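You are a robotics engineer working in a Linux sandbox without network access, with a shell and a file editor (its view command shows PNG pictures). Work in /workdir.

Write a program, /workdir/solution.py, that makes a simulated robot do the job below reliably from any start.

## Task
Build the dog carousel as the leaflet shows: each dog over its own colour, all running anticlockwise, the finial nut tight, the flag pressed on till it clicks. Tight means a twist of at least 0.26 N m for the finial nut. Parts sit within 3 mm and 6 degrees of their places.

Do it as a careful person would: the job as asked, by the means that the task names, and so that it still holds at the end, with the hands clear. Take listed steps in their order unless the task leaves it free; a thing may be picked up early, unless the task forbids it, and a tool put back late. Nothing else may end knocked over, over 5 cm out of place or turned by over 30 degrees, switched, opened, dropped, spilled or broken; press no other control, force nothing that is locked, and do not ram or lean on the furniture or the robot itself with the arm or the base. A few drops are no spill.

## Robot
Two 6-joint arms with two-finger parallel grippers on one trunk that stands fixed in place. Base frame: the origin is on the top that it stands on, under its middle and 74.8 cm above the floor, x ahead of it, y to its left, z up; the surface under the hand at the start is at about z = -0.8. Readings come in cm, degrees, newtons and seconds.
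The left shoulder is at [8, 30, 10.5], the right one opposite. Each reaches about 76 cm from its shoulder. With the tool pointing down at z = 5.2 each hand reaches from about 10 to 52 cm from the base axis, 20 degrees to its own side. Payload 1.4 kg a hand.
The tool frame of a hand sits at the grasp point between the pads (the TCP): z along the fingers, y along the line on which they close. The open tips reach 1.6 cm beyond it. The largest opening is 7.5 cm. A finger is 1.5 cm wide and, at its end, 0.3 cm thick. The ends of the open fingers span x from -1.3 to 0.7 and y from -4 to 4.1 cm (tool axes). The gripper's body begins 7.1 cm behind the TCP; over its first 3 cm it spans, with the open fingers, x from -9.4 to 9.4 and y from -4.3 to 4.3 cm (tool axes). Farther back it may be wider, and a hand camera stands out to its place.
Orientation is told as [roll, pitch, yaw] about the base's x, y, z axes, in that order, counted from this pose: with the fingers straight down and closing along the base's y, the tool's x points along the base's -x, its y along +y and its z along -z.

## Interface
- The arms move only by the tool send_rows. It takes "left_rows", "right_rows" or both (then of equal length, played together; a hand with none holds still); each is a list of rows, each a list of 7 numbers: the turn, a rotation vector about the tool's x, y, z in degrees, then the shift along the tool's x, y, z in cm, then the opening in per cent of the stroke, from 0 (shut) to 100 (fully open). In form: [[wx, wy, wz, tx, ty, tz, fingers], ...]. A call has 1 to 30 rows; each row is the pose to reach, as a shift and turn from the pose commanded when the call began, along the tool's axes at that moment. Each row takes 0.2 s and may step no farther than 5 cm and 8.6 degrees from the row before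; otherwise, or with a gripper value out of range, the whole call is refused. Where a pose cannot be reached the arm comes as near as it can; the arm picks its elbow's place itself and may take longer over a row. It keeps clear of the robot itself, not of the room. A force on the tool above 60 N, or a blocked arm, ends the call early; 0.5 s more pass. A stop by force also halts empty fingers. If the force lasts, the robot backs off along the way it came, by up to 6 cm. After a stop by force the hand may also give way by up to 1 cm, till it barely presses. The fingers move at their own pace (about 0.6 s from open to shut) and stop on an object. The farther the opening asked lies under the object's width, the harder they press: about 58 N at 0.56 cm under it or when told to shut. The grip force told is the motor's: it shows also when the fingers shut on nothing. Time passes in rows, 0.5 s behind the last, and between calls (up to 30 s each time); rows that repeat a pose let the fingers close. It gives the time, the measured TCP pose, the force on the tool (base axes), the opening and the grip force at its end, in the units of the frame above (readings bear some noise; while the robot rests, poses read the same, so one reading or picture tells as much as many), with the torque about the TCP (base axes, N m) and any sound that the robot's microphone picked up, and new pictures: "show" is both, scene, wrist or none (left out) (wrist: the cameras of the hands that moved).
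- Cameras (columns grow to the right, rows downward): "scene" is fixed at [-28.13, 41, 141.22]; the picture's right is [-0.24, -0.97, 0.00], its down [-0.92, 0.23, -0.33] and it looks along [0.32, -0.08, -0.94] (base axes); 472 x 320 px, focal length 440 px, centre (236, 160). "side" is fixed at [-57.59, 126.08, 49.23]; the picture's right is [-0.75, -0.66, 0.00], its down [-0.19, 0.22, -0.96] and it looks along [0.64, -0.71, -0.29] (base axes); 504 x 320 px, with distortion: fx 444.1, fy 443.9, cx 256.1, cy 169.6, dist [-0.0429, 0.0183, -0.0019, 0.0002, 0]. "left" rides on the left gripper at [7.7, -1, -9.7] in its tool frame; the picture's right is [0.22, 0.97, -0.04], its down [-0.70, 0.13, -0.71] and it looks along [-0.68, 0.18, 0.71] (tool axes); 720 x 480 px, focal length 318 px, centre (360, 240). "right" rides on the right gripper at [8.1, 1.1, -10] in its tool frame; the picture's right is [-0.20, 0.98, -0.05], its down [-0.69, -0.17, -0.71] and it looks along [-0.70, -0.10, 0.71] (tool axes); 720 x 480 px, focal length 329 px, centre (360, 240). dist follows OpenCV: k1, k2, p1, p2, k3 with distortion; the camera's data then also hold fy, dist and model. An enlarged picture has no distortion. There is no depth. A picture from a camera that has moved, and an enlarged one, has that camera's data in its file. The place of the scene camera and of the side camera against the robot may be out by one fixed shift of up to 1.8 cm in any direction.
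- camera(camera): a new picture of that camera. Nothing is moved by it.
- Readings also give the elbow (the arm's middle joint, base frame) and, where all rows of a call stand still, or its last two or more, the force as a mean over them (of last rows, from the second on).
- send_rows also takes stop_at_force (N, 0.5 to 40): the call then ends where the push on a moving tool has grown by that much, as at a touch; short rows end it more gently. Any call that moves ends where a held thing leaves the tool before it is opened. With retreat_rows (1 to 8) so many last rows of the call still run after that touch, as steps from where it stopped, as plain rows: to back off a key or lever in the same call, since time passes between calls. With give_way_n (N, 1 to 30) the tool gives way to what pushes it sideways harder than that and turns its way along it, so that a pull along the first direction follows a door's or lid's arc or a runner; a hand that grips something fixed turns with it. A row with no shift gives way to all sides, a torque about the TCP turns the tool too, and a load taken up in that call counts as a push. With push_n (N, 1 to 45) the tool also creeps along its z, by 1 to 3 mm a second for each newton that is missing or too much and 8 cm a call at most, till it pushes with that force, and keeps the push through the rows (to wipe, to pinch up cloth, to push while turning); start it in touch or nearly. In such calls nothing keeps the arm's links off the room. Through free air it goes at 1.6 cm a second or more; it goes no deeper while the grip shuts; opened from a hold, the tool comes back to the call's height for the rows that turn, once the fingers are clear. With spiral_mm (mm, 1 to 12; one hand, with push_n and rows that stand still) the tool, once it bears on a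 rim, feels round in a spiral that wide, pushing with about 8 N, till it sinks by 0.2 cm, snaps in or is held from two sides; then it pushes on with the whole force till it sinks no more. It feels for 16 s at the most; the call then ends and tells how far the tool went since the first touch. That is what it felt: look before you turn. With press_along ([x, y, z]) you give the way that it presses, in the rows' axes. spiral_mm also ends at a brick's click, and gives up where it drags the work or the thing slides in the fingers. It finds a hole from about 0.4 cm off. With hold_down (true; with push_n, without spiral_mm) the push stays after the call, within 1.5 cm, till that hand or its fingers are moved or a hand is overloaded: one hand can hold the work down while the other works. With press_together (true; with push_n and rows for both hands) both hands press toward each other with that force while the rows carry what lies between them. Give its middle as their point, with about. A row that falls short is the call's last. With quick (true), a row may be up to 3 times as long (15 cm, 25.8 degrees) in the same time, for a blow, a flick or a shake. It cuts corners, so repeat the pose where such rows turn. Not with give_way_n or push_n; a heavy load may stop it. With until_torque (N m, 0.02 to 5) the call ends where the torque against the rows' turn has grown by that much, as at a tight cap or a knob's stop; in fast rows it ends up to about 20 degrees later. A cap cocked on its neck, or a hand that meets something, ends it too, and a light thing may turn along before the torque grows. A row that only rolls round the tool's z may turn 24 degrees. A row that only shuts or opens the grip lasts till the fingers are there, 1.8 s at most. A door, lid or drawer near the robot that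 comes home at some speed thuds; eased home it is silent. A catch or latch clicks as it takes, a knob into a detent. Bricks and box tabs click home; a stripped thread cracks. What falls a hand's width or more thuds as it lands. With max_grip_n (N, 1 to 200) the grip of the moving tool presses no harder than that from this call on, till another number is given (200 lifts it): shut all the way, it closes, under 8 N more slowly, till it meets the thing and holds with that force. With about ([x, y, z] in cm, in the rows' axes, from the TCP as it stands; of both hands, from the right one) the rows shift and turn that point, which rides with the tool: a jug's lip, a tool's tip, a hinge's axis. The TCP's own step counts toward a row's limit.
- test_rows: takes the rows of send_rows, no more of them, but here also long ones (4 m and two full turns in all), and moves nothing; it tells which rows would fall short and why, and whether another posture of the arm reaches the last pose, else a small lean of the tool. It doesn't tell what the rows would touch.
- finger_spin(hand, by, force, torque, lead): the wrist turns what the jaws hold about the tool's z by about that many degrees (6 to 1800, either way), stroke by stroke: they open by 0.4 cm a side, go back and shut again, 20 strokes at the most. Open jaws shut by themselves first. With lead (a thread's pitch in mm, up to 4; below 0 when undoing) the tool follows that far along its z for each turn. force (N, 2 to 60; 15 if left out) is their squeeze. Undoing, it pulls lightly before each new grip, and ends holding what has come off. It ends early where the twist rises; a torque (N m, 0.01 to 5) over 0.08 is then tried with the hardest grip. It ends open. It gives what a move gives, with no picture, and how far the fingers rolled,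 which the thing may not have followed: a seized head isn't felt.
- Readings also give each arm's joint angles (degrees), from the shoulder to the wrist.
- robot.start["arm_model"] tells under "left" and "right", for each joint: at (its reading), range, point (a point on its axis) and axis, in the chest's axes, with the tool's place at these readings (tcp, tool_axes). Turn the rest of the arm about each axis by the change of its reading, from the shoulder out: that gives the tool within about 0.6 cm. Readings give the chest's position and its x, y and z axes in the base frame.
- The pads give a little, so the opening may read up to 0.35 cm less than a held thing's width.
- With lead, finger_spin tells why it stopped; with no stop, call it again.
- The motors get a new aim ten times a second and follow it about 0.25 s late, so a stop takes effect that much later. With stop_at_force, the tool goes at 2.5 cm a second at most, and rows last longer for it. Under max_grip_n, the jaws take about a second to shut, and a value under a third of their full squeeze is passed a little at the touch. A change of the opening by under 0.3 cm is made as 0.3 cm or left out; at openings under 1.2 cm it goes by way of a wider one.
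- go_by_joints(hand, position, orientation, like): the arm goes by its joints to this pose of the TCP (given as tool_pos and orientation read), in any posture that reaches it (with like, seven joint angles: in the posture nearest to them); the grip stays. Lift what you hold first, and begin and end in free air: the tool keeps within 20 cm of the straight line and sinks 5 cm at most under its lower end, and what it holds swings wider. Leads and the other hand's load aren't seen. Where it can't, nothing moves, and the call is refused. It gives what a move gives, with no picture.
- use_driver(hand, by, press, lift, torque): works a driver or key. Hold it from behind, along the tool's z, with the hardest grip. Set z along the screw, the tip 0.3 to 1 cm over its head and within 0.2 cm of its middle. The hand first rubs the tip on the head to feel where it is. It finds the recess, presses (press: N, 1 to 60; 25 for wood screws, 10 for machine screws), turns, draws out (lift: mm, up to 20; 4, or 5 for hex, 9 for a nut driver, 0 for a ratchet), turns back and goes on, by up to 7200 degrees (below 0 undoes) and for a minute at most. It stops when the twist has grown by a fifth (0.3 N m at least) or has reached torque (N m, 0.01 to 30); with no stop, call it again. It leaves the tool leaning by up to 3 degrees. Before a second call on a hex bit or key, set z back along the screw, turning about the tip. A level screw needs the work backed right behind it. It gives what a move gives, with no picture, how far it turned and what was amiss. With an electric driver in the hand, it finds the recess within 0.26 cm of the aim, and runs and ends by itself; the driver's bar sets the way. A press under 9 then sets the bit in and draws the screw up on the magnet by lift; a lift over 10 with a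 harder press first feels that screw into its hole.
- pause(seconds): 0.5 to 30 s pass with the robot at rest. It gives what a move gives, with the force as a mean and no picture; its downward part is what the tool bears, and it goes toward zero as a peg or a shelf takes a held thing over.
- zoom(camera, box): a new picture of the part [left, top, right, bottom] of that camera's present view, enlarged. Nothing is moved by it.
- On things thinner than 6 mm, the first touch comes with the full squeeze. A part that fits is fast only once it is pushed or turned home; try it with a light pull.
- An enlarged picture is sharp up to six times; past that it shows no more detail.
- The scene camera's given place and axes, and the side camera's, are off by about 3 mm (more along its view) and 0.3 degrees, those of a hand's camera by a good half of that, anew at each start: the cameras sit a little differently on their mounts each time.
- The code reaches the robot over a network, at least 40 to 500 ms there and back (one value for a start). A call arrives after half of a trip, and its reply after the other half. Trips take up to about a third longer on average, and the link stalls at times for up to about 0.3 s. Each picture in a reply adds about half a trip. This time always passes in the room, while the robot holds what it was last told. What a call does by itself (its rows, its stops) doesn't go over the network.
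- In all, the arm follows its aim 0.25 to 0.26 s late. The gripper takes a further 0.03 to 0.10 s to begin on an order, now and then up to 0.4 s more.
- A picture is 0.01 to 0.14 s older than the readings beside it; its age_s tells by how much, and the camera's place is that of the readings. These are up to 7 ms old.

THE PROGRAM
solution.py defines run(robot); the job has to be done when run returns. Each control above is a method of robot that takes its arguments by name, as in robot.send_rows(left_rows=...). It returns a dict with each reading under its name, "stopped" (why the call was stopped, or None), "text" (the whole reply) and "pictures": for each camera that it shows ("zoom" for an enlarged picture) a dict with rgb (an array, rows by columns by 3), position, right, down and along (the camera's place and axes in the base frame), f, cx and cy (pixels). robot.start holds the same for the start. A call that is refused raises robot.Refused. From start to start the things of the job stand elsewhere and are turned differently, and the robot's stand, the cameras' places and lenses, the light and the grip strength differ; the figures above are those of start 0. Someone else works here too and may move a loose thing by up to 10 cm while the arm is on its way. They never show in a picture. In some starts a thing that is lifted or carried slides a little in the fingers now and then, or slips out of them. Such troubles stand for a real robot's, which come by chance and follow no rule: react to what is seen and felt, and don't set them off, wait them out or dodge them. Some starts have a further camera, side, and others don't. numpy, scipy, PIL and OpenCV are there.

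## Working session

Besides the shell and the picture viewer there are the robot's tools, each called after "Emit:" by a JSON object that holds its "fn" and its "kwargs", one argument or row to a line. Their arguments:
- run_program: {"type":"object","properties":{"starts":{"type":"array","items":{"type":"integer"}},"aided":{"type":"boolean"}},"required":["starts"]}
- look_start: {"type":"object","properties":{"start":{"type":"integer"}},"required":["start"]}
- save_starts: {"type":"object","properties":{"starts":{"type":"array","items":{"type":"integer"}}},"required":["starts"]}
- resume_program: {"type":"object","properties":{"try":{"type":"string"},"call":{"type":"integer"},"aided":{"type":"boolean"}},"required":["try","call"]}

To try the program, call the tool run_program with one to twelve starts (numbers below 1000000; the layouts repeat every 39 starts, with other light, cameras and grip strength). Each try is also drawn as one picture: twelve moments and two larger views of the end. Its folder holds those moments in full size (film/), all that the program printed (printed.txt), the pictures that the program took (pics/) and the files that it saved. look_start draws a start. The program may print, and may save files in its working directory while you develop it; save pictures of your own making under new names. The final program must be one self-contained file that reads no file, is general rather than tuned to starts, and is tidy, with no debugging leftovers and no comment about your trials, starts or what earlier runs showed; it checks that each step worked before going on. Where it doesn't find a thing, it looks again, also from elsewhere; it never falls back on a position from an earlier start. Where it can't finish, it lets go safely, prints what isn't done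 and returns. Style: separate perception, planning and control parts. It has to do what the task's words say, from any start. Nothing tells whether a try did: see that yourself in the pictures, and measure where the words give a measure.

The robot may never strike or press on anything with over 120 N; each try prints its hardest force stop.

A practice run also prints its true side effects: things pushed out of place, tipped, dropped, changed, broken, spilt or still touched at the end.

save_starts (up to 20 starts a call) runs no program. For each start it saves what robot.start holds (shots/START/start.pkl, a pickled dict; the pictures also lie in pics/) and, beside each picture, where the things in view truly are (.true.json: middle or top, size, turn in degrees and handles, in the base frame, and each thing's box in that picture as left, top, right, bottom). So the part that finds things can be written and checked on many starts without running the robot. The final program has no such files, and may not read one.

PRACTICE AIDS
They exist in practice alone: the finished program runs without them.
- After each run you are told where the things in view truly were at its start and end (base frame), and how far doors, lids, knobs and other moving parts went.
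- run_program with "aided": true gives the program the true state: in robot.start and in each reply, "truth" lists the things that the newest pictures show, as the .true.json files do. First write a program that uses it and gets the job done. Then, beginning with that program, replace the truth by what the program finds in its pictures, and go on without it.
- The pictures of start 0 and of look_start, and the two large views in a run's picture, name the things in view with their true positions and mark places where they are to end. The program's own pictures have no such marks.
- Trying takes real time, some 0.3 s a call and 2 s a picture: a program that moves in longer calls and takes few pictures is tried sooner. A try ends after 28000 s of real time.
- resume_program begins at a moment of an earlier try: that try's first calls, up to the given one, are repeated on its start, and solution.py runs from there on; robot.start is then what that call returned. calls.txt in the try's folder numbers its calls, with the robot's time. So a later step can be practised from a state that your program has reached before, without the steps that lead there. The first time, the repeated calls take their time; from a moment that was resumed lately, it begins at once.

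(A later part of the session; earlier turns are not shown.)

View /workdir/v/a.png

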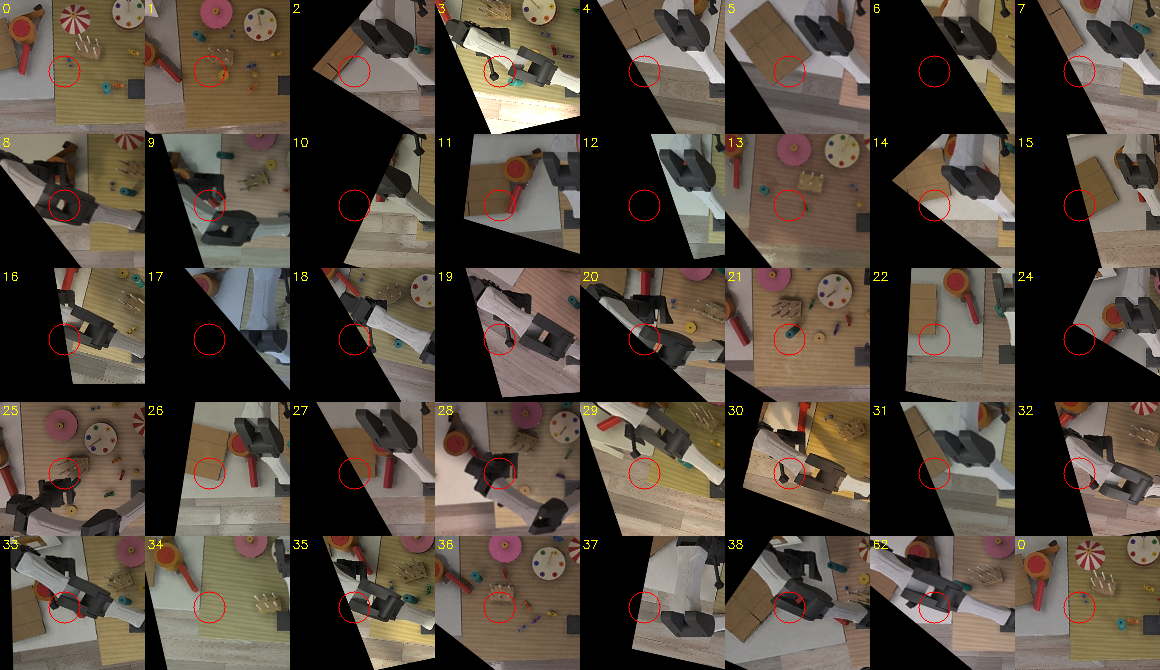

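```bash
cd /workdir && wc -l src/*.py && cat src/a_geom.py src/d_space.py
```

```text
   187 src/a_geom.py
   216 src/b_shapes.py
   372 src/c_fit.py
   252 src/c_search.py
   305 src/c_vision.py
   244 src/d_space.py
   123 src/e_world.py
   250 src/f_plan.py
    68 src/g_views.py
   194 src/m_arm.py
   109 src/n_mover.py
   121 src/o_scout.py
   336 src/p_build.py
  2777 total
"""Builds the dog carousel with two soft arms, guided by the scene and hand cameras."""
import collections
import contextlib
import functools
import itertools
import math
import re
from dataclasses import dataclass, field, replace

import cv2
import numpy as np
from scipy import ndimage, optimize
from scipy.spatial.transform import Rotation

# ======================================================================================
# Geometry (lengths in cm, angles in degrees, poses as 4 x 4 matrices in the base frame)
# ======================================================================================

UP = np.array([0.0, 0.0, 1.0])


def unit(v):
    v = np.asarray(v, float)
    return v / np.maximum(np.linalg.norm(v, axis=-1, keepdims=True), 1e-12)


def norm(v):
    return float(np.linalg.norm(v))


def wrap(angle):
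    return (angle + 180.0) % 360.0 - 180.0


def bearing(v):
    return math.degrees(math.atan2(v[1], v[0]))


def heading(angle):
    return np.array([math.cos(math.radians(angle)), math.sin(math.radians(angle)), 0.0])


def angle_between(a, b):
    return math.degrees(math.acos(np.clip(unit(a) @ unit(b), -1.0, 1.0)))


def turn(vector):
    """Rotation matrix of a rotation vector."""
    return cv2.Rodrigues(np.radians(np.asarray(vector, float)))[0]


def turn_vector(matrix):
    return Rotation.from_matrix(matrix).as_rotvec(degrees=True)


def pose(position=(0, 0, 0), rotation=None):
    out = np.eye(4)
    out[:3, 3] = position
    if rotation is not None:
        out[:3, :3] = rotation
    return out


def spin(angle):
    return pose(rotation=turn([0, 0, angle]))


def inverse(frame):
    return pose(-frame[:3, :3].T @ frame[:3, 3], frame[:3, :3].T)


def place(frame, points):
    return np.asarray(points, float) @ frame[:3, :3].T + frame[:3, 3]


def shifted(frame, offset):
    return pose(offset) @ frame


def turned_about(frame, point, vector):
    return pose(point, turn(vector)) @ pose(-np.asarray(point, float)) @ frame


def blend(a, b, share):
    rotation = a[:3, :3] @ turn(share * turn_vector(a[:3, :3].T @ b[:3, :3]))
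    return pose(a[:3, 3] + share * (b[:3, 3] - a[:3, 3]), rotation)


def gap(a, b):
    """Distance and angle between two poses."""
    return norm(a[:3, 3] - b[:3, 3]), norm(turn_vector(a[:3, :3].T @ b[:3, :3]))


def swing_onto(a, b):
    """The rotation vector that takes one direction to another by the shortest way."""
    return unit(np.cross(a, b)) * angle_between(a, b)


def levelled(frame, z):
    return pose([*frame[:2, 3], z], turn(swing_onto(frame[:3, 2], UP)) @ frame[:3, :3])


def twist(a, b):
    """Turn and shift that lead from pose b to pose a."""
    return np.concatenate([turn_vector(a[:3, :3] @ b[:3, :3].T), a[:3, 3] - b[:3, 3]])


class Kinematics:
    """Closed-form model of one arm. Joints: swing, shoulder, elbow, wrist pitch, wrist tilt, roll."""

    SHOULDER_OUT, SHOULDER_UP = 2.0, 10.5
    UPPER, FORE, FORE_BEND = 26.4, 25.224, 13.76
    WRIST, HAND, CRANK = 7.4, 16.63, 4.4
    STIFFNESS = np.array([80.0, 80.0, 80.0, 10.0, 10.0, 10.0])  # N m per radian

    def __init__(self, model):
        self.base = np.array([model["point"][0][0], model["point"][0][1], 0.0])
        self.offsets = np.zeros(6)
        self.sense = np.sign(model["axis"][0][2])
        self.limits = np.delete(np.array(model["range"], float), 2, axis=0)

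    def chain(self, joints):
        """Tool poses, and the shoulder, elbow and two wrist points, for rows of joint angles."""
        q = np.radians(np.atleast_2d(joints) + self.offsets)
        swing = self.sense * q[:, 0]
        zero = np.zeros(len(q))
        out = np.stack([np.cos(swing), np.sin(swing), zero], 1)
        side = np.stack([-np.sin(swing), np.cos(swing), zero], 1)

        def pitched(angle):
            return np.sin(angle)[:, None] * out + np.cos(angle)[:, None] * UP

        shoulder = self.base + self.SHOULDER_OUT * out + self.SHOULDER_UP * UP
        elbow = shoulder + self.UPPER * pitched(q[:, 1])
        wrist = elbow + self.FORE * pitched(q[:, 1] + q[:, 2] - math.radians(self.FORE_BEND))
        pitch = q[:, 1] + q[:, 2] + q[:, 3]
        ahead, back = pitched(pitch), pitched(pitch + math.pi / 2)
        centre = wrist + self.WRIST * ahead
        tilt = (-self.sense * (q[:, 4] - math.pi / 2))[:, None]
        z = np.cos(tilt) * ahead + np.sin(tilt) * side
        across = np.cos(tilt) * side - np.sin(tilt) * ahead
        roll = (self.sense * q[:, 5])[:, None]
        x = np.cos(roll) * back + np.sin(roll) * across
        y = np.cos(roll) * across - np.sin(roll) * back
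        tool = np.zeros((len(q), 4, 4))
        tool[:, :3, 0], tool[:, :3, 1], tool[:, :3, 2] = x, y, z
        tool[:, :3, 3] = centre + self.HAND * z + self.CRANK * x
        tool[:, 3, 3] = 1.0
        return tool, np.stack([shoulder, elbow, wrist, centre], 1)

    def forward(self, joints):
        return self.chain(joints)[0][0]

    def solve(self, tools):
        """Joint angles for tool poses, and how far (degrees) they stay inside the joint limits."""
        tools = np.asarray(tools).reshape(-1, 4, 4)
        x, z = tools[:, :3, 0], tools[:, :3, 2]
        centre = tools[:, :3, 3] - self.HAND * z - self.CRANK * x - self.base
        swing = np.arctan2(centre[:, 1], centre[:, 0])
        zero = np.zeros(len(tools))
        out = np.stack([np.cos(swing), np.sin(swing), zero], 1)
        side = np.stack([-np.sin(swing), np.cos(swing), zero], 1)
        tilt = np.arcsin(np.clip((z * side).sum(1), -1, 1))
        pitch = math.pi - np.arctan2((z * out).sum(1), -z[:, 2])
        back = np.cos(pitch)[:, None] * out - np.sin(pitch)[:, None] * UP
        roll = np.arctan2((x * np.cross(z, back)).sum(1), (x * back).sum(1))
        far = np.hypot(centre[:, 0], centre[:, 1]) - self.SHOULDER_OUT - self.WRIST * np.sin(pitch)
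        high = centre[:, 2] - self.SHOULDER_UP - self.WRIST * np.cos(pitch)
        cosine = (far ** 2 + high ** 2 - self.UPPER ** 2 - self.FORE ** 2) / (2 * self.UPPER * self.FORE)
        bend = np.arccos(np.clip(cosine, -1, 1))
        shoulder = np.arctan2(far, high) - np.arctan2(self.FORE * np.sin(bend),
                                                      self.UPPER + self.FORE * np.cos(bend))
        elbow = bend + math.radians(self.FORE_BEND)
        joints = np.degrees(np.stack([self.sense * swing, shoulder, elbow, pitch - shoulder - elbow,
                                      math.pi / 2 - self.sense * tilt, self.sense * roll], 1)) - self.offsets
        return joints, np.where(cosine > 0.995, -1.0, self.margin(joints))

    def margin(self, joints):
        return np.minimum(joints - self.limits[:, 0], self.limits[:, 1] - joints).min(-1)

    def joints(self, tool):
        return self.solve(tool)[0][0]

    def lead(self, joints, point):
        """By how much the joints' aims must lead them for a point on the tool to press down with one newton."""
        level, *heights = (self.chain(joints + step)[0][:, 2] @ [*point, 1] for step in np.eye(7, 6, -1) / 100)
        return np.degrees(np.degrees(level - heights).T / self.STIFFNESS)


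# ======================================================================================
# Planning: free space
# ======================================================================================

STROKE = 7.5
FINGER_END = 1.6
POINTING_DOWN = np.diag([-1.0, 1.0, -1.0])


class Block:
    """An obstacle: a box with half sizes, or a cylinder about its z axis."""

    def __init__(self, frame, half, cylinder=False):
        self.frame, self.half = frame, np.asarray(half, float)
        self.corner = self.half[0] if cylinder else 0.0
        self.extent = np.abs(frame[:3, :3]) @ self.half

    @classmethod
    def post(cls, frame, radius, bottom, top):
        return cls(frame @ pose([0, 0, (bottom + top) / 2]), [radius, radius, (top - bottom) / 2], True)

    def distance(self, points):
        p = np.abs((points - self.frame[:3, 3]) @ self.frame[:3, :3]) - self.half
        x, y, z = p[..., 0] + self.corner, p[..., 1] + self.corner, p[..., 2]
        flat = np.hypot(np.maximum(x, 0), np.maximum(y, 0)) + np.minimum(np.maximum(x, y), 0) - self.corner
        return np.hypot(np.maximum(flat, 0), np.maximum(z, 0)) + np.minimum(np.maximum(flat, z), 0)

    def spheres(self):
        """Rows of x, y, z and radius along its outside."""
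        radius = self.half.min()
        inner, step = self.half - radius, max(1.4 * radius, 0.8)
        x, y, z = (np.linspace(-h, h, int(math.ceil(2 * h / step)) + 1) for h in inner)
        flat = itertools.product(x, y)
        if self.corner:
            flat = [inner[0] * heading(a)[:2] for a in np.linspace(0, 360, int(4 * inner[0]) + 1, endpoint=False)]
        return np.insert(place(self.frame, [[*p, h] for p in flat for h in z]), 3, radius, axis=1)


@functools.cache
def solids(kind, scale):
    """Blocks that stand in for a part, in its own frame."""
    cone = [(np.interp(z + 0.15, [0, HUB_BOTTOM], [ROOF_RADIUS, HUB_RADIUS]), z, z + 0.5) for z in np.arange(0, 3, 0.5)]
    posts = {
        "deck": [(DECK_RADIUS, 0, DECK_TOP), (MAST_RADIUS, DECK_TOP, MAST_TOP)],
        "foot": [(FOOT_RADIUS, 0, FOOT_HEIGHT)],
        "column": [(COLUMN_RADIUS, 0, COLUMN_HEIGHT)],
        "pole": [(POLE_RADIUS, 0, POLE_LENGTH), (BEAD_RADIUS, BEAD_BOTTOM, BEAD_TOP)],
        "ceiling": [(CEILING_RADIUS, 0, CEILING_TOP), (KNOB_RADIUS, CEILING_TOP, KNOB_TOP)],
        "roof": cone + [(HUB_RADIUS, 3, HUB_TOP)],
        "nut": [(NUT_RADIUS, 0, NUT_SIDE), (PEG_RADIUS, NUT_SIDE, NUT_TOP)],
        "flag": [(CAP_RADIUS, 0, CAP_HEIGHT), (STAFF_RADIUS, CAP_HEIGHT, FLAG_TOP)],
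    }
    boxes = {
        "rack": [((0, 0, RACK_TOP / 2), (*RACK_HALF, RACK_TOP / 2))],
        "flag": [((1.2, 0, 3.45), (1.1, 0.1, 0.35))],
        **dict.fromkeys(DOGS, [((-0.05, 0, 1.02), (1.7, DOG_HALF, 1.02)), ((1.8, 0, 2.5), (0.8, DOG_HALF, 0.5)),
                               ((-2.0, 0, 2.25), (0.27, DOG_HALF, 0.42))]),
    }
    return ([Block.post(np.eye(4), *(scale * np.array(post))) for post in posts.get(kind, [])]
            + [Block(pose(scale * np.array(middle)), scale * np.array(half)) for middle, half in boxes.get(kind, [])])


def blocks_of(kind, frame, scale):
    return [Block(frame @ block.frame, block.half, block.corner > 0) for block in solids(kind, scale)]


def spheres_of(kind, frame, scale):
    return np.vstack([block.spheres() for block in blocks_of(kind, frame, scale)])


class Clutter:
    """Unknown low things on the table, from a mask of what is not bare in a plan view."""

    def __init__(self, plan, mask, table):
        self.plan = plan
        self.apart = ndimage.distance_transform_edt(~mask) * plan.cell
        self.top = table + np.minimum(2.5 + 2 * plan.cell * ndimage.distance_transform_edt(mask), 8.0)
        self.extent = np.array([*(np.array(mask.shape) * plan.cell / 2), 4.0])
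        self.frame = pose(np.append(plan.low, table) + self.extent)

    def distance(self, points):
        cells = np.clip(((points[..., :2] - self.plan.low) / self.plan.cell + 0.5).astype(int), 0,
                        np.array(self.plan.shape) - 1)
        x, y = cells[..., 0], cells[..., 1]
        return np.hypot(self.apart[x, y], np.maximum(points[..., 2] - self.top[x, y], 0))


def finger_section(z):
    """Back edge, front edge (tool x) and thickness of a finger at a place along the tool's z."""
    back = np.interp(z, [-5.8, -4.6, -4.2, -3.3, FINGER_END], [-9.1, -9.1, -7.2, -5.2, -0.75])
    front = np.interp(z, [-5.8, FINGER_END], [0.9, 0.5])
    thickness = np.interp(z, [-5.0, -4.0, -2.0, 0.0, FINGER_END], [2.9, 2.1, 1.1, 0.5, 0.28])
    return back, front, thickness


def hand_spheres(camera):
    """Rows of x, y, z, radius and side (which finger it rides on) that fill the hand."""
    rows = []
    z = FINGER_END - 0.15
    while z > -5.0:
        back, front, thickness = finger_section(z)
        radius = thickness / 2
        step = max(0.5, 1.3 * radius)
        for x in np.linspace(back + radius, front - radius, int((front - back - thickness) / step) + 2):
            rows += [[x, side * radius, z, radius, side] for side in (-1, 1)]
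        z -= step
    rows += [[x, side * 2.1, -5.3, 0.8, side] for x in np.linspace(-8.4, 0.2, 7) for side in (-1, 1)]
    rows += [[x, y, -6.7, 1.15, 0] for x in np.linspace(-8.4, -0.2, 6) for y in np.linspace(-3.2, 3.2, 5)]
    rows += [[-4.4, 0, z, 3.0, 0] for z in (-9.5, -12, -14.5, -17)] + [[-7.8, 0, -8.8, 1.8, 0]]
    eye = np.asarray(camera) + 0.8 * unit(camera)
    rows += [[*p, 0.55, 0] for p in np.linspace([-1.2, 0, -11.3], eye, 10)[:-1]] + [[*eye, 1.7, 0]]
    return np.array(rows, float)


class Body:
    """Spheres that cover one arm, grown a little with their distance from the tool point."""

    def __init__(self, kinematics, camera):
        self.kinematics = kinematics
        self.hand = hand_spheres(camera)
        growth = 0.03 * np.maximum(np.linalg.norm(self.hand[:, :3], axis=1) - 2.0, 0.0)
        self.hand[:, 3] += growth
        self.hand[:, 1] += growth * self.hand[:, 4]

    def spheres(self, joints, width, load=None):
        """Centres (poses x spheres x 3) and radii; load holds rows of x, y, z, radius in the tool."""
        tools, points = self.kinematics.chain(joints)
        local = self.hand[:, :4].copy()
        local[:, 1] += self.hand[:, 4] * width / 2
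        if load is not None:
            local = np.vstack([local, load])
        centres = [local[:, :3] @ tools[:, :3, :3].transpose(0, 2, 1) + tools[:, None, :3, 3]]
        shoulder, elbow, wrist, middle = points.transpose(1, 0, 2)
        motor = np.cross(unit(middle - wrist), unit(np.cross(UP, shoulder - self.kinematics.base)))
        links = [(middle + 5.5 * motor, 4.2), (wrist, 4.8), ((wrist + middle) / 2, 4.5), (elbow, 6.0)]
        links += [(elbow + s * (wrist - elbow), 4.0) for s in (0.2, 0.35, 0.5, 0.65, 0.8)]
        links += [(shoulder + s * (elbow - shoulder), 4.2) for s in (0.55, 0.7, 0.85)]
        centres.append(np.stack([c for c, _ in links], 1))
        return np.concatenate(centres, 1), np.concatenate([local[:, 3], [r for _, r in links]])

    def root(self, joints):
        """Rows of x, y, z and radius that cover the stand and the upper arm."""
        shoulder, elbow = self.kinematics.chain(joints)[1][0, :2]
        return np.insert([shoulder - 5 * UP, *np.linspace(shoulder, elbow, 7)], 3, [5.5, 5.5] + [4.2] * 6, axis=1)

    def blocks(self, joints, margin):
        """The arm as an obstacle to the other one."""
        (centres,), radii = self.spheres(joints, 0.0)
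        balls = np.vstack([np.column_stack([centres, radii])[-13:], self.root(joints)[2:4]]) + [0, 0, 0, margin]
        hand = Block(self.kinematics.forward(joints) @ pose([-4.3, 0, -8]), np.array([5.2, 5.5, 9.6]) + margin)
        return [Block.post(pose(centre), radius, -radius, radius) for *centre, radius in balls] + [hand]


class Space:
    """Clearances and paths of one arm, with a given opening and load, among obstacles."""

    def __init__(self, body, blocks, floor, width, load=None):
        self.body, self.blocks, self.floor, self.width, self.load = body, blocks, floor, width, load
        self.kinematics = body.kinematics

    def clearance(self, joints, cap=4.0):
        joints = np.atleast_2d(joints)
        centres, radii = self.body.spheres(joints, self.width, self.load)
        least = np.minimum((centres[..., 2] - radii).min(1) - self.floor, cap)
        low, high = (centres - radii[:, None]).min(1), (centres + radii[:, None]).max(1)
        for block in self.blocks:
            middle = block.frame[:3, 3]
            apart = np.maximum(low - middle, middle - high) - block.extent
            near = np.flatnonzero(apart.max(1) < np.maximum(least, 0.0))
            if len(near):
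                least[near] = np.minimum(least[near], (block.distance(centres[near]) - radii).min(1))
        return np.minimum(least, self._from_itself(joints, centres[:, :-12], radii[:-12]))

    def _from_itself(self, joints, centres, radii):
        """How well the hand keeps off the upper arm, and the wrist off the axis about which the arm swings."""
        points = self.kinematics.chain(joints)[1] - self.kinematics.base
        offset, along = centres - self.kinematics.base - points[:, :1], unit(points[:, 1:2] - points[:, :1])
        reach = np.clip((offset * along).sum(-1, keepdims=True), 0.0, self.kinematics.UPPER)
        ahead = (points[:, 3, :2] * unit(points[:, 0, :2])).sum(1)
        return np.minimum((np.linalg.norm(offset - reach * along, axis=-1) - radii).min(1), ahead) - 4.5

    def tool_clearance(self, tools, cap=4.0):
        """Clearance of tool poses; poses out of reach get a large negative value."""
        joints, margin = self.kinematics.solve(tools)
        out = np.full(len(joints), -9.0)
        if (margin > 0).any():
            out[margin > 0] = self.clearance(joints[margin > 0], cap)
        return out

    def path(self, start, goal, wanted=2.0, tries=600):
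        """Joint waypoints from start to goal, or None. Near its ends it may be as tight as they are."""
        ends = np.array([start, goal])
        tight = np.minimum(self.clearance(ends) - 0.15, wanted)

        def free(a, b):
            steps = np.linspace(a, b, int(np.abs(b - a).max() / 1.5) + 2)
            away = np.abs(steps[:, None] - ends).max(-1)
            need = np.minimum((tight + 0.12 * np.maximum(away - 3.0, 0.0)).min(1), wanted)
            return bool((self.clearance(steps, wanted + 0.1) >= need).all())

        if free(start, goal):
            return [start, goal]
        for lift in (10, 20, 35, 50):
            for first, second in ((1, 1), (0, 1), (1, 0)):
                route = [start, self._raised(start, lift * first), self._raised(goal, lift * second), goal]
                if all(free(a, b) for a, b in zip(route, route[1:])):
                    return self._shortened(route, free)
        route = self._grown(start, goal, free, tries)
        return self._shortened(route, free) if route else None

    def _raised(self, joints, lift):
        limits = self.kinematics.limits
        return np.clip(joints + lift * np.array([0, -0.7, 0.0, 0.3, 0, 0]), limits[:, 0] + 3, limits[:, 1] - 3)

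    def _grown(self, start, goal, free, tries):
        random = np.random.default_rng(0)
        low = np.minimum(np.minimum(start, goal), [min(start[0], goal[0]) - 25, -50, 40, -10, 45, -100])
        high = np.maximum(np.maximum(start, goal), [max(start[0], goal[0]) + 25, 30, 140, 86, 135, 100])
        low, high = np.maximum(low, self.kinematics.limits[:, 0]), np.minimum(high, self.kinematics.limits[:, 1])
        trees = [[[start]], [[goal]]]
        for attempt in range(tries):
            own, other = trees[attempt % 2], trees[1 - attempt % 2]
            target = random.uniform(low, high)
            branch = min(own, key=lambda b: norm(b[-1] - target))
            step = target - branch[-1]
            new = branch[-1] + step * min(1.0, random.uniform(8, 50) / norm(step))
            if not free(branch[-1], new):
                continue
            own.append(branch + [new])
            mate = min(other, key=lambda b: norm(b[-1] - new))
            if free(new, mate[-1]):
                route = own[-1] + mate[::-1]
                return route[::-1] if attempt % 2 else route
        return None

    @staticmethod
    def _shortened(route, free):
        out, at = [route[0]], 0
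        while at < len(route) - 1:
            at = next(k for k in range(len(route) - 1, at, -1) if k == at + 1 or free(route[at], route[k]))
            out.append(route[at])
        return out
```

```bash
cd /workdir && cat src/e_world.py src/f_plan.py src/g_views.py
```

```text
# ======================================================================================
# Planning: what is known about the work
# ======================================================================================

POLE_FOOT = DECK_TOP - 1.5
CEILING_LEVEL = DECK_TOP + FOOT_HEIGHT + COLUMN_HEIGHT - CEILING_SEAT
NUT_LEVEL = CEILING_LEVEL + CEILING_TOP + HUB_TOP
LEVELS = {  # height over the deck's underside when seated, and when just meeting its pin or hole
    "foot": (DECK_TOP, MAST_TOP), "column": (DECK_TOP + FOOT_HEIGHT, MAST_TOP), "pole": (POLE_FOOT, DECK_TOP),
    "ceiling": (CEILING_LEVEL, MAST_TOP), "roof": (CEILING_LEVEL + CEILING_TOP, MAST_TOP),
    "nut": (NUT_LEVEL, MAST_TOP), "flag": (NUT_LEVEL + NUT_SHOULDER, NUT_LEVEL + NUT_TOP),
    **dict.fromkeys(DOGS, (POLE_FOOT + BEAD_TOP - DOG_BELLY, POLE_FOOT + POLE_LENGTH - DOG_BELLY)),
}
ORDER = ("foot", "column", *["pole"] * 6, "blue", "green", "yellow", "orange", "red", "purple",
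         "ceiling", "roof", "nut", "flag")


@dataclass(eq=False)
class Part:
    """A thing of the kit. frame is relative to parent (deck, rack, arm or nothing), and None while unknown."""
    kind: str
    frame: np.ndarray = None
    parent: object = None
    socket: int = None  # of a pole: where on the deck it goes
    sure: bool = False  # a hand camera has seen it where it is
    done: bool = False
    last: np.ndarray = None  # where it was before it went missing
    mistaken: list = field(default_factory=list)  # places of things that were wrongly taken for it
    failures: list = field(default_factory=list)  # moves that did not work out

    @property
    def name(self):
        return self.kind + " dog" * (self.kind in DOGS)

    def known(self):
        return self.frame is not None and (not isinstance(self.parent, Part) or self.parent.known())

    def holder(self):
        return self.parent.holder() if isinstance(self.parent, Part) else self.parent

    def where(self):
        return self.frame if self.parent is None else self.parent.where() @ self.frame

    def put(self, frame, parent=None):
        self.frame, self.parent = frame if parent is None else inverse(parent.where()) @ frame, parent

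    def lose(self):
        if self.sure or self.parent:
            self.last = self.where()
        else:
            self.mistaken.append(self.where())
        self.frame, self.parent, self.sure, self.done = None, None, False, False


class World:
    def __init__(self, table):
        self.table, self.scale = table, 0.97
        self.deck, self.rack = Part("deck"), Part("rack")
        self.parts = [Part(kind) for kind in ORDER]
        for hole, pole in zip(RACK_HOLES, self.all("pole")):
            pole.frame, pole.parent, pole.sure = pose(hole * self.scale), self.rack, True
        self.fixtures, self.clutter, self.area = [], [], None
        self.unsettled = False  # something has been moved since the last survey

    def all(self, *kinds):
        return [part for part in [self.deck, self.rack] + self.parts if part.kind in kinds or not kinds]

    def on(self, parent):
        return [part for part in self.all() if part.parent is parent]

    def things(self, without=None):
        """Everything with a known place that no hand holds."""
        return [part for part in self.all() if part.known() and part.holder() is None
                and (without is None or without not in (part, part.parent))]

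    def resize(self, scale):
        for pole in self.on(self.rack):
            pole.frame = scaled(pole.frame, scale / self.scale)
        self.scale = scale

    def built(self, kind=None):
        return [part for part in self.on(self.deck) if kind in (None, part.kind)]

    def blocks(self, without=None):
        return self.fixtures + [block for part in self.things(without)
                                for block in blocks_of(part.kind, part.where(), self.scale)]

    def outline(self, *parts):
        """Some 25 points along the edges of each part."""
        return np.vstack([place(part.where(), points[::len(points) // 25 + 1] * self.scale)
                          for part, points in ((part, outline_points(part.kind)) for part in parts)])

    def carrier(self, kind):
        """What a part goes onto: a dog's pole, the flag's nut, or else the deck."""
        pins = self.built("nut") if kind == "flag" else [pole for pole in self.built("pole") if DOGS[pole.socket] == kind]
        return pins[0] if pins else self.deck

    def seat(self, part):
        """Where a part belongs; dogs look anticlockwise."""
        raised = sum(self.height(nut) for nut in self.built("nut")) if part.kind == "flag" else 0.0
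        frame = pose(UP * (LEVELS[part.kind][0] * self.scale + raised))
        socket = DOGS.index(part.kind) if part.kind in DOGS else part.socket
        if socket is not None:
            frame = spin(60 * socket) @ pose([RING * self.scale, 0, 0]) @ spin(90) @ frame
        return self.deck.where() @ frame

    def height(self, part):
        """How far a part is above its seat."""
        return part.where()[2, 3] - self.seat(part)[2, 3]

    def skew(self, part):
        """By how much a part is turned from its seat, anticlockwise."""
        return wrap(bearing(part.where()[:3, 0]) - bearing(self.seat(part)[:3, 0]))

    def mount(self, part, height=0.0):
        """Takes a part to be on its pin or in its hole, turned as it is now."""
        part.put(shifted(self.seat(part), height * UP) @ spin(self.skew(part)), self.deck)

    def stroke(self, kind):
        """How far a part goes down from meeting its pin or hole to its seat."""
        return (LEVELS[kind][1] - LEVELS[kind][0]) * self.scale


# ======================================================================================
# Planning: how to take a part and where to bring it
# ======================================================================================

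PAD = np.array([-0.2, 0.0, 1.1])
FINGER_TIPS = np.array([[0.45, 0, FINGER_END], [-0.75, 0, FINGER_END]])
PINCHES = {  # axis of the part along which the fingers close, the point between them, width, cost
    "foot": [(1, (0, 0, 0.5), 2 * FOOT_RADIUS, 0)],
    "column": [(1, (0, 0, z), 2 * COLUMN_RADIUS, cost) for z, cost in ((5.5, 0), (7.8, 0.5))],
    "pole": [(1, (0, 0, z), 2 * POLE_RADIUS, cost) for z, cost in ((8.2, 0), (10.2, 0.4))],
    "ceiling": [(1, (0, 0, CEILING_TOP + 0.85), 2 * KNOB_RADIUS, 0)],
    "roof": [(1, (0, 0, HUB_BOTTOM + 0.7), 2 * HUB_RADIUS, 0)],
    "nut": [(1, (0, 0, 0.8), 2 * NUT_RADIUS, 0)],
    "flag": [(1, (0, 0, 0.95), 2 * CAP_RADIUS, 0)],
    **dict.fromkeys(DOGS, [(1, (0, 0, 1.3), 2 * DOG_HALF, 0), (1, (0.9, 0, 1.3), 2 * DOG_HALF, 0.5),
                           (1, (-0.9, 0, 1.3), 2 * DOG_HALF, 0.5), (0, (-0.08, 0, 1.1), 3.4, 2.0),
                           (0, (0.17, 0, 2.2), 4.88, 2.5)]),
}
ASTRIDE = [(1, (0, 0, CAP_HEIGHT + 1.1), 0.62, 0)]  # the fingers at both sides of the flag's staff, over its cap
OPEN_BY, LOOSEN_BY = 1.7, 0.9
APPROACH, LIFT, HOVER = 4.0, 3.5, 1.8
FIRST_TURN = 75.0


@dataclass
class Move:
    """An arm takes a part at tool, has it at hold in the tool, and lets it go at a height of drop over target."""
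    arm: object
    tool: np.ndarray
    hold: np.ndarray
    width: float
    cost: float = 0.0
    target: np.ndarray = None
    drop: float = 0.0
    final: bool = True


def likenesses(kind, frame):
    """The poses that stand for the same place of a part."""
    if kind in DOGS:
        return [frame]
    if abs(frame[2, 2]) > 0.95:
        return [frame @ spin(angle) for angle in range(0, 360, 15)]
    return [frame @ spin(bearing(frame[2, :2]))]


def grips(kind, frame, scale, pinches):
    """The ways to hold a part: the tool poses that take it so, the width between the fingers, and a cost."""
    floor = place(frame, outline_points(kind) * scale)[:, 2].min()
    frames = np.array(likenesses(kind, frame))
    for axis, point, width, cost in pinches:
        closing, point = frames[0][:3, axis], place(frames[0], np.array(point) * scale)
        if abs(closing[2]) > 0.35:
            continue
        for y, lean in itertools.product([closing, -closing][:1 + (len(frames) == 1)], np.arange(-32, 50, 6)):
            x = unit(np.cross(UP, y))
            tool = pose(point, turn(-lean * y) @ np.stack([x, y, np.cross(x, y)], 1)) @ pose(-PAD)
            tool = shifted(tool, UP * max(max(floor + 0.12, point[2] - 0.6) - place(tool, FINGER_TIPS)[:, 2].min(), 0))
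            dislike = (0.03 * abs(lean - 4) if kind == "pole" else 0.012 * abs(lean - 12)) + 0.06 * max(lean - 30, 0)
            yield frames @ inverse(frames[0]) @ tool, width * scale, cost + dislike


def backed(tool, distance):
    """Tool poses drawn back, mostly along their own axis."""
    return shifted(tool @ pose([0, 0, -0.7 * distance]), 0.35 * distance * UP)


def clockwise(tool, axis, angles):
    """Tool poses turned by each of the angles about the vertical through a point."""
    return [turned_about(tool, axis, -angle * UP) for angle in angles]


def strain(kinematics, tools, force=0.0):
    """How awkward tool poses are for an arm that presses down with a force; infinite where it cannot take them."""
    joints, margin = kinematics.solve(tools)
    if force:
        margin = np.minimum(margin, kinematics.margin(joints + force * kinematics.lead(joints, PAD)))
    elbow, tilt = joints[:, 2], np.abs(joints[:, 4] - 90)
    cost = (0.1 * np.maximum(8 - margin, 0) + 0.03 * np.maximum(tilt - 25, 0) + 0.004 * np.abs(joints[:, 5])
            + 0.04 * np.maximum(50 - elbow, 0) + 0.04 * np.maximum(elbow - 135, 0))
    return np.where((margin > 2.5) & (tilt < 62) & (elbow > 28) & (elbow < 158), cost, np.inf)


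def cramp(clearance, least=0.25):
    return np.where(clearance > least, 2.0 * np.maximum(1.3 - clearance, 0) ** 2, np.inf)


class Planner:
    def __init__(self, world, arms):
        self.world, self.arms = world, arms

    def stands(self):
        """The robot's own fixed parts, and a fence on its right, where the cameras show too little."""
        bases = [pose(arm.kinematics.base * [1, 1, 0] + self.world.table * UP) for arm in self.arms]
        middle = shifted(blend(*bases, 0.5), [-6, 0, 0])
        return ([Block.post(middle, 6.5, 0, 4), Block(shifted(middle, [-16, 0, 0]), [19, 5, 100]),
                 Block(pose([30, -70, 0]), [60, 20, 90])]
                + [Block(base, [4.5, 11, 2.0]) for base in bases] + [Block.post(base, 5.5, 0, 11) for base in bases])

    def space(self, arm, width, without=None, load=None, more=(), below=0.0):
        blocks = self.stands() + self.world.blocks(without) + list(more)
        return Space(arm.body, blocks, self.world.table - below, min(width, STROKE), load)

    def nearest(self, frame):
        """The arms, the one nearer to a place first."""
        return sorted(self.arms, key=lambda arm: norm(frame[:3, 3] - arm.kinematics.base))

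    def next_part(self):
        """The part that is due. Of the poles the handiest goes first, into the farthest socket."""
        world = self.world
        part = next((part for part in world.parts if not part.done), None)
        if part is None or part.kind != "pole" or not world.deck.known():
            return part
        poles = [pole for pole in world.all("pole") if not pole.done]
        part = next((pole for pole in poles if pole.parent is not world.rack or not pole.known()), None) or min(
            poles, key=lambda pole: min((move.cost for move in self.takings(pole, pole.where())), default=np.inf))
        if part.parent is not world.deck:
            base = self.nearest(world.deck.where())[0].kinematics.base
            part.socket = max(set(range(len(DOGS))) - {pole.socket for pole in world.built("pole")},
                              key=lambda socket: norm(world.seat(Part("pole", socket=socket))[:3, 3] - base))
        return part

    def takings(self, part, frame, swing=0.0, force=0.0):
        """For each arm and grip the best way to take the part from a pose, the cheapest first.

        With swing and force the part is then to be turned clockwise and pressed down. What has failed costs more.
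        """
        world, moves = self.world, []
        own = blocks_of(part.kind, frame, world.scale)
        pinches = ASTRIDE if force and part.kind == "flag" else PINCHES[part.kind]
        for (tools, width, dislike), arm in itertools.product(grips(part.kind, frame, world.scale, pinches), self.arms):
            stages = [tools, backed(tools, APPROACH), shifted(tools, LIFT * UP)]
            work = clockwise(tools, frame[:3, 3], np.linspace(0, swing, int(swing / 30) + 1) if force else [])
            cost = np.max([strain(arm.kinematics, stage) for stage in stages]
                          + [strain(arm.kinematics, stage, force) for stage in work], 0)
            able, wide = np.flatnonzero(np.isfinite(cost)), min(width + OPEN_BY, STROKE)
            able = able[Space(arm.body, own, world.table, wide).tool_clearance(tools[able], 0.1) > 0.03]
            able = able[Space(arm.body, own, -np.inf, width).tool_clearance(tools[able], 0.1) > -0.2]
            if not len(able):
                continue
            space = self.space(arm, wide, part, below=1.0)
            room = np.min([space.tool_clearance(stage[able], 1.3) for stage in stages + work + [backed(tools, 2)]], 0)
            mess = Space(arm.body, world.clutter, -np.inf, wide).tool_clearance(tools[able], 1.0)
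            cost = cost[able] + cramp(room) + 1.5 * (1 - mess) + dislike
            for failed in (move.tool for move in part.failures if move.arm is arm):
                cost += 1.5 * np.exp(-4 * ((tools[able, :3, :3] - failed[:3, :3]) ** 2).sum((1, 2)))
            if np.isfinite(cost.min()):
                tool = tools[able[cost.argmin()]]
                moves.append(Move(arm, tool, inverse(tool) @ frame, width, float(cost.min())))
        return sorted(moves, key=lambda move: move.cost)

    def turning(self, part, swings, force):
        """The move that takes a seated part so as to press it down and turn it far, and the swing of that turn."""
        ways = [(move, swing) for swing in swings for move in self.takings(part, part.where(), swing, force)]
        return min(ways, key=lambda way: way[0].cost - way[1] / 50, default=(None, 0))

    def seating(self, part, move):
        """The move completed by the best way down to the part's seat, or None."""
        arm, seat, stroke = move.arm, self.world.seat(part), self.world.stroke(part.kind)
        heights = np.linspace(stroke + HOVER, 0, int((stroke + HOVER) / 0.7) + 2)
        targets = np.array(likenesses(part.kind, seat))
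        tools = targets @ inverse(move.hold)
        cost = np.maximum(*(strain(arm.kinematics, shifted(tools, h * UP)) for h in (max(heights[0], 4.0), stroke / 2)))
        if part.kind == "nut":
            cost += strain(arm.kinematics, *clockwise(tools, seat[:3, 3], [FIRST_TURN]))
        ignored = part
        if part.kind == "flag":
            ignored, = self.world.built("nut")
            nut = Space(arm.body, blocks_of("nut", ignored.where(), self.world.scale), -np.inf, move.width)
            cost[nut.tool_clearance(tools, 0.2) < 0.1] = np.inf
        best, space = None, self.space(arm, move.width + LOOSEN_BY, ignored)
        for k in np.argsort(cost)[:8]:
            if cost[k] + move.cost >= (best.cost if best else np.inf):
                break
            room = np.minimum.accumulate(space.tool_clearance([shifted(tools[k], h * UP) for h in heights], 1.3))
            total = move.cost + cost[k] + cramp(room, 0.3) + (0.35 if part.kind in DOGS else 0.12) * heights
            total[heights > max(stroke - 2.5, 0)] = np.inf
            if total.min() < (best.cost if best else np.inf):
                best = replace(move, cost=total.min(), target=targets[k], drop=heights[total.argmin()], final=True)
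        return best

    def direct(self, part, takings):
        best = None
        for taking in takings:
            if best and taking.cost > best.cost - 0.1 * best.drop:
                break
            move = self.seating(part, taking)
            if move and (best is None or move.cost < best.cost):
                best = move
        return best

    def laying(self, part, move, frame):
        """The move completed by setting the part down on the table, or None."""
        targets = likenesses(part.kind, frame)
        if part.kind in DOGS and abs(move.hold[1, 0]) > 0.7:
            targets = [shifted(frame @ pose(rotation=turn([tilt, 0, 0])), 0.025 * abs(tilt) * UP)
                       for tilt in (0, -8, 8, -15, 15)]
        elif part.kind not in DOGS and len(targets) == 1:
            targets = [targets[0] @ spin(side - bearing(move.hold[1])) for side in (90, -90)]
        tools = np.array(targets) @ inverse(move.hold)
        space = self.space(move.arm, move.width + LOOSEN_BY, part, more=self.world.clutter, below=0.3)
        stages = [tools, shifted(tools, (LIFT + 1) * UP)]
        cost = np.max([strain(move.arm.kinematics, t) + cramp(space.tool_clearance(t, 1.3)) for t in stages], 0)
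        cost += 2 * (np.array(targets)[:, 2, 3] - frame[2, 3])
        if np.isfinite(cost.min()):
            return replace(move, cost=move.cost + cost.min(), target=targets[cost.argmin()], drop=0.0, final=False)
        return None

    def free_spots(self, part, count):
        """Separate places for the part among the kit's other parts, the handiest first."""
        world = self.world
        low, high = world.area.min(0), world.area.max(0)
        spots = np.array([[x, y, world.table + 0.7] for x in np.arange(low[0], high[0], 1.5)
                          for y in np.arange(low[1], high[1], 1.5)
                          if cv2.pointPolygonTest(world.area, (float(x), float(y)), False) > 0])
        room = np.min([block.distance(spots) for block in self.stands() + world.blocks(part) + world.clutter], 0)
        room -= np.linalg.norm(outline_points(part.kind)[:, :2], axis=1).max() * world.scale
        reach = np.linalg.norm(spots - self.nearest(world.deck.where())[0].kinematics.base, axis=1)
        cost = (0.05 * np.linalg.norm(spots - part.where()[:3, 3], axis=1) + 0.2 * np.maximum(np.abs(reach - 32) - 7, 0)
                - 0.5 * np.minimum(room, 4.5) + np.where(room > 0.8, 0, np.inf))
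        while count and np.isfinite(cost.min()):
            spot, count = spots[cost.argmin()], count - 1
            cost[np.linalg.norm(spots - spot, axis=1) < 5] = np.inf
            yield pose([*spot[:2], world.table])

    def relay(self, part, takings):
        """A move that sets the part down so that it can be taken to its seat, or at least stands it up."""
        best, least, tried = None, np.inf, 0
        yaw, ways = bearing(self.world.seat(part)[:3, 0]), rests(part.kind)
        present = int(np.argmax([rest[2, :3] @ part.where()[2, :3] for rest in ways]))
        frames = [spin(yaw + angle) @ scaled(ways[k], self.world.scale) for k in sorted({0, present})
                  for angle in ([0] if is_round(part.kind, ways[k]) else [0, 60, -60, 120, -120, 180])]
        for spot in self.free_spots(part, 10):
            for frame in spot @ frames:
                move = next(filter(None, (self.laying(part, taking, frame) for taking in takings)), None)
                if move:
                    onward = self.direct(part, self.takings(part, frame))
                    cost = move.cost + (onward.cost if onward else 50)
                    best, least = (move, cost) if cost < least else (best, least)
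                    tried += 4 if onward else 1
                    if tried >= 12:
                        return best
        return best

    def move(self, part, takings=None):
        """The next move of a part towards its seat, or None."""
        takings = takings or self.takings(part, part.where())
        return self.direct(part, takings) or self.relay(part, takings)


# ======================================================================================
# Planning: from where to look
# ======================================================================================

ARM_GAP = 4.0


def postures(arm, point, count=12000):
    """Random joint angles with which the arm's camera sees a point past its fingers, and the camera's poses."""
    swing = arm.kinematics.sense * bearing(point - arm.kinematics.base)
    joints = np.random.default_rng(0).uniform([swing - 55, -45, 35, -20, 35, -108], [swing + 55, 65, 145, 85, 145, 108],
                                              (count, 6))
    joints = joints[arm.kinematics.margin(joints) > 3]
    cameras = arm.kinematics.chain(joints)[0] @ arm.lens
    seen = in_view(arm, cameras, point[None], 0.75, 1.0)[:, 0] & (cameras[:, 2, 3] > point[2])
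    return joints[seen], cameras[seen]


def in_view(arm, cameras, points, share=0.95, margin=0.2):
    """For poses of a hand camera and for points: whether they are in the picture and clear of the fingers."""
    hand = arm.spheres()[:-22]
    hand = np.column_stack([place(inverse(arm.where() @ arm.lens), hand[:, :3]), hand[:, 3] + margin])
    grid = np.insert(np.mgrid[-1:1:61j, -1:1:61j].reshape(2, -1).T * arm.field, 2, 1, axis=1)
    free = ~screened(np.zeros(3), 100 * grid, hand).reshape(61, 61)
    local = (points - cameras[:, None, :3, 3]) @ cameras[:, :3, :3]
    flat = local[..., :2] / np.maximum(local[..., 2:], 1e-3) / arm.field
    cells = np.round(30 * (np.clip(flat, -1, 1) + 1)).astype(int)
    return (np.abs(flat) < share).all(-1) & free[cells[..., 0], cells[..., 1]]


def tour_postures(arm, space, world, count=120):
    """Safe postures from which an arm sees much of the kit from near by."""
    marks = np.vstack([place(part.where(), outline_points(part.kind)[::12] * world.scale)
                       for part in world.things() if part.kind not in ("pole", "rack")])
    targets = [part.where()[:3, 3] + 2 * UP for part in world.all("deck", "roof", "ceiling", "rack") if part.known()]
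    joints, cameras = (np.concatenate(x) for x in zip(*(postures(arm, target, 5000) for target in targets)))
    far = np.linalg.norm(marks - cameras[:, None, :3, 3], axis=-1)
    worth = (in_view(arm, cameras, marks) / np.maximum(far, 25.0) ** 2).sum(1)
    best = np.argsort(-worth)[:8 * count]
    return joints[best[space.clearance(joints[best], 6.0) > 5.5][:count]]


def watch_posture(arm, space, blocks, screen, point, marks, shunned):
    """The posture, and its cost, from which an arm best sees the marks, and the point across the shunned views."""
    joints, cameras = postures(arm, point, 20000)
    joints, cameras = np.vstack([arm.joints, joints]), np.concatenate([[arm.where() @ arm.lens], cameras])
    eyes = cameras[:, :3, 3]
    way, shown = unit(eyes - point), in_view(arm, cameras, marks)
    others = unit(np.reshape(shunned, (-1, 3)) - point)
    travel = np.abs(joints - arm.joints).max(1)
    cost = (np.abs(np.linalg.norm(eyes - point, axis=1) - 28) / 20 + np.abs(eyes[:, 2] - space.floor - 19) / 12
            + (2 * (way @ unit(others * [1, 1, 0]).T) ** 2 + 3 * (way @ others.T > 0.9)).sum(1)
            + 8 * (1 - shown.mean(1)) + travel / 300 + 0.4 * (travel > 0))
    best = None, np.inf
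    for batch in np.array_split(np.argsort(cost), len(cost) // 200 + 1):
        if cost[batch[0]] > best[1] - 1.5:
            break
        batch = batch[space.clearance(joints[batch]) > 2.5]
        if len(batch):
            lines = point + way[batch, None] * np.arange(2.0, 22.0, 0.7)[:, None]
            open_by = np.min([block.distance(lines).min(1) for block in blocks], 0, initial=0.8)
            hidden = [screened(eyes[k], marks, np.vstack([screen, arm.body.root(joints[k])])).mean() for k in batch]
            total = cost[batch] + 1.2 * np.minimum(0.8 - open_by, 2.0) + 6 * np.array(hidden)
            if total.min() < best[1]:
                best = joints[batch[total.argmin()]], total.min()
    return best
```

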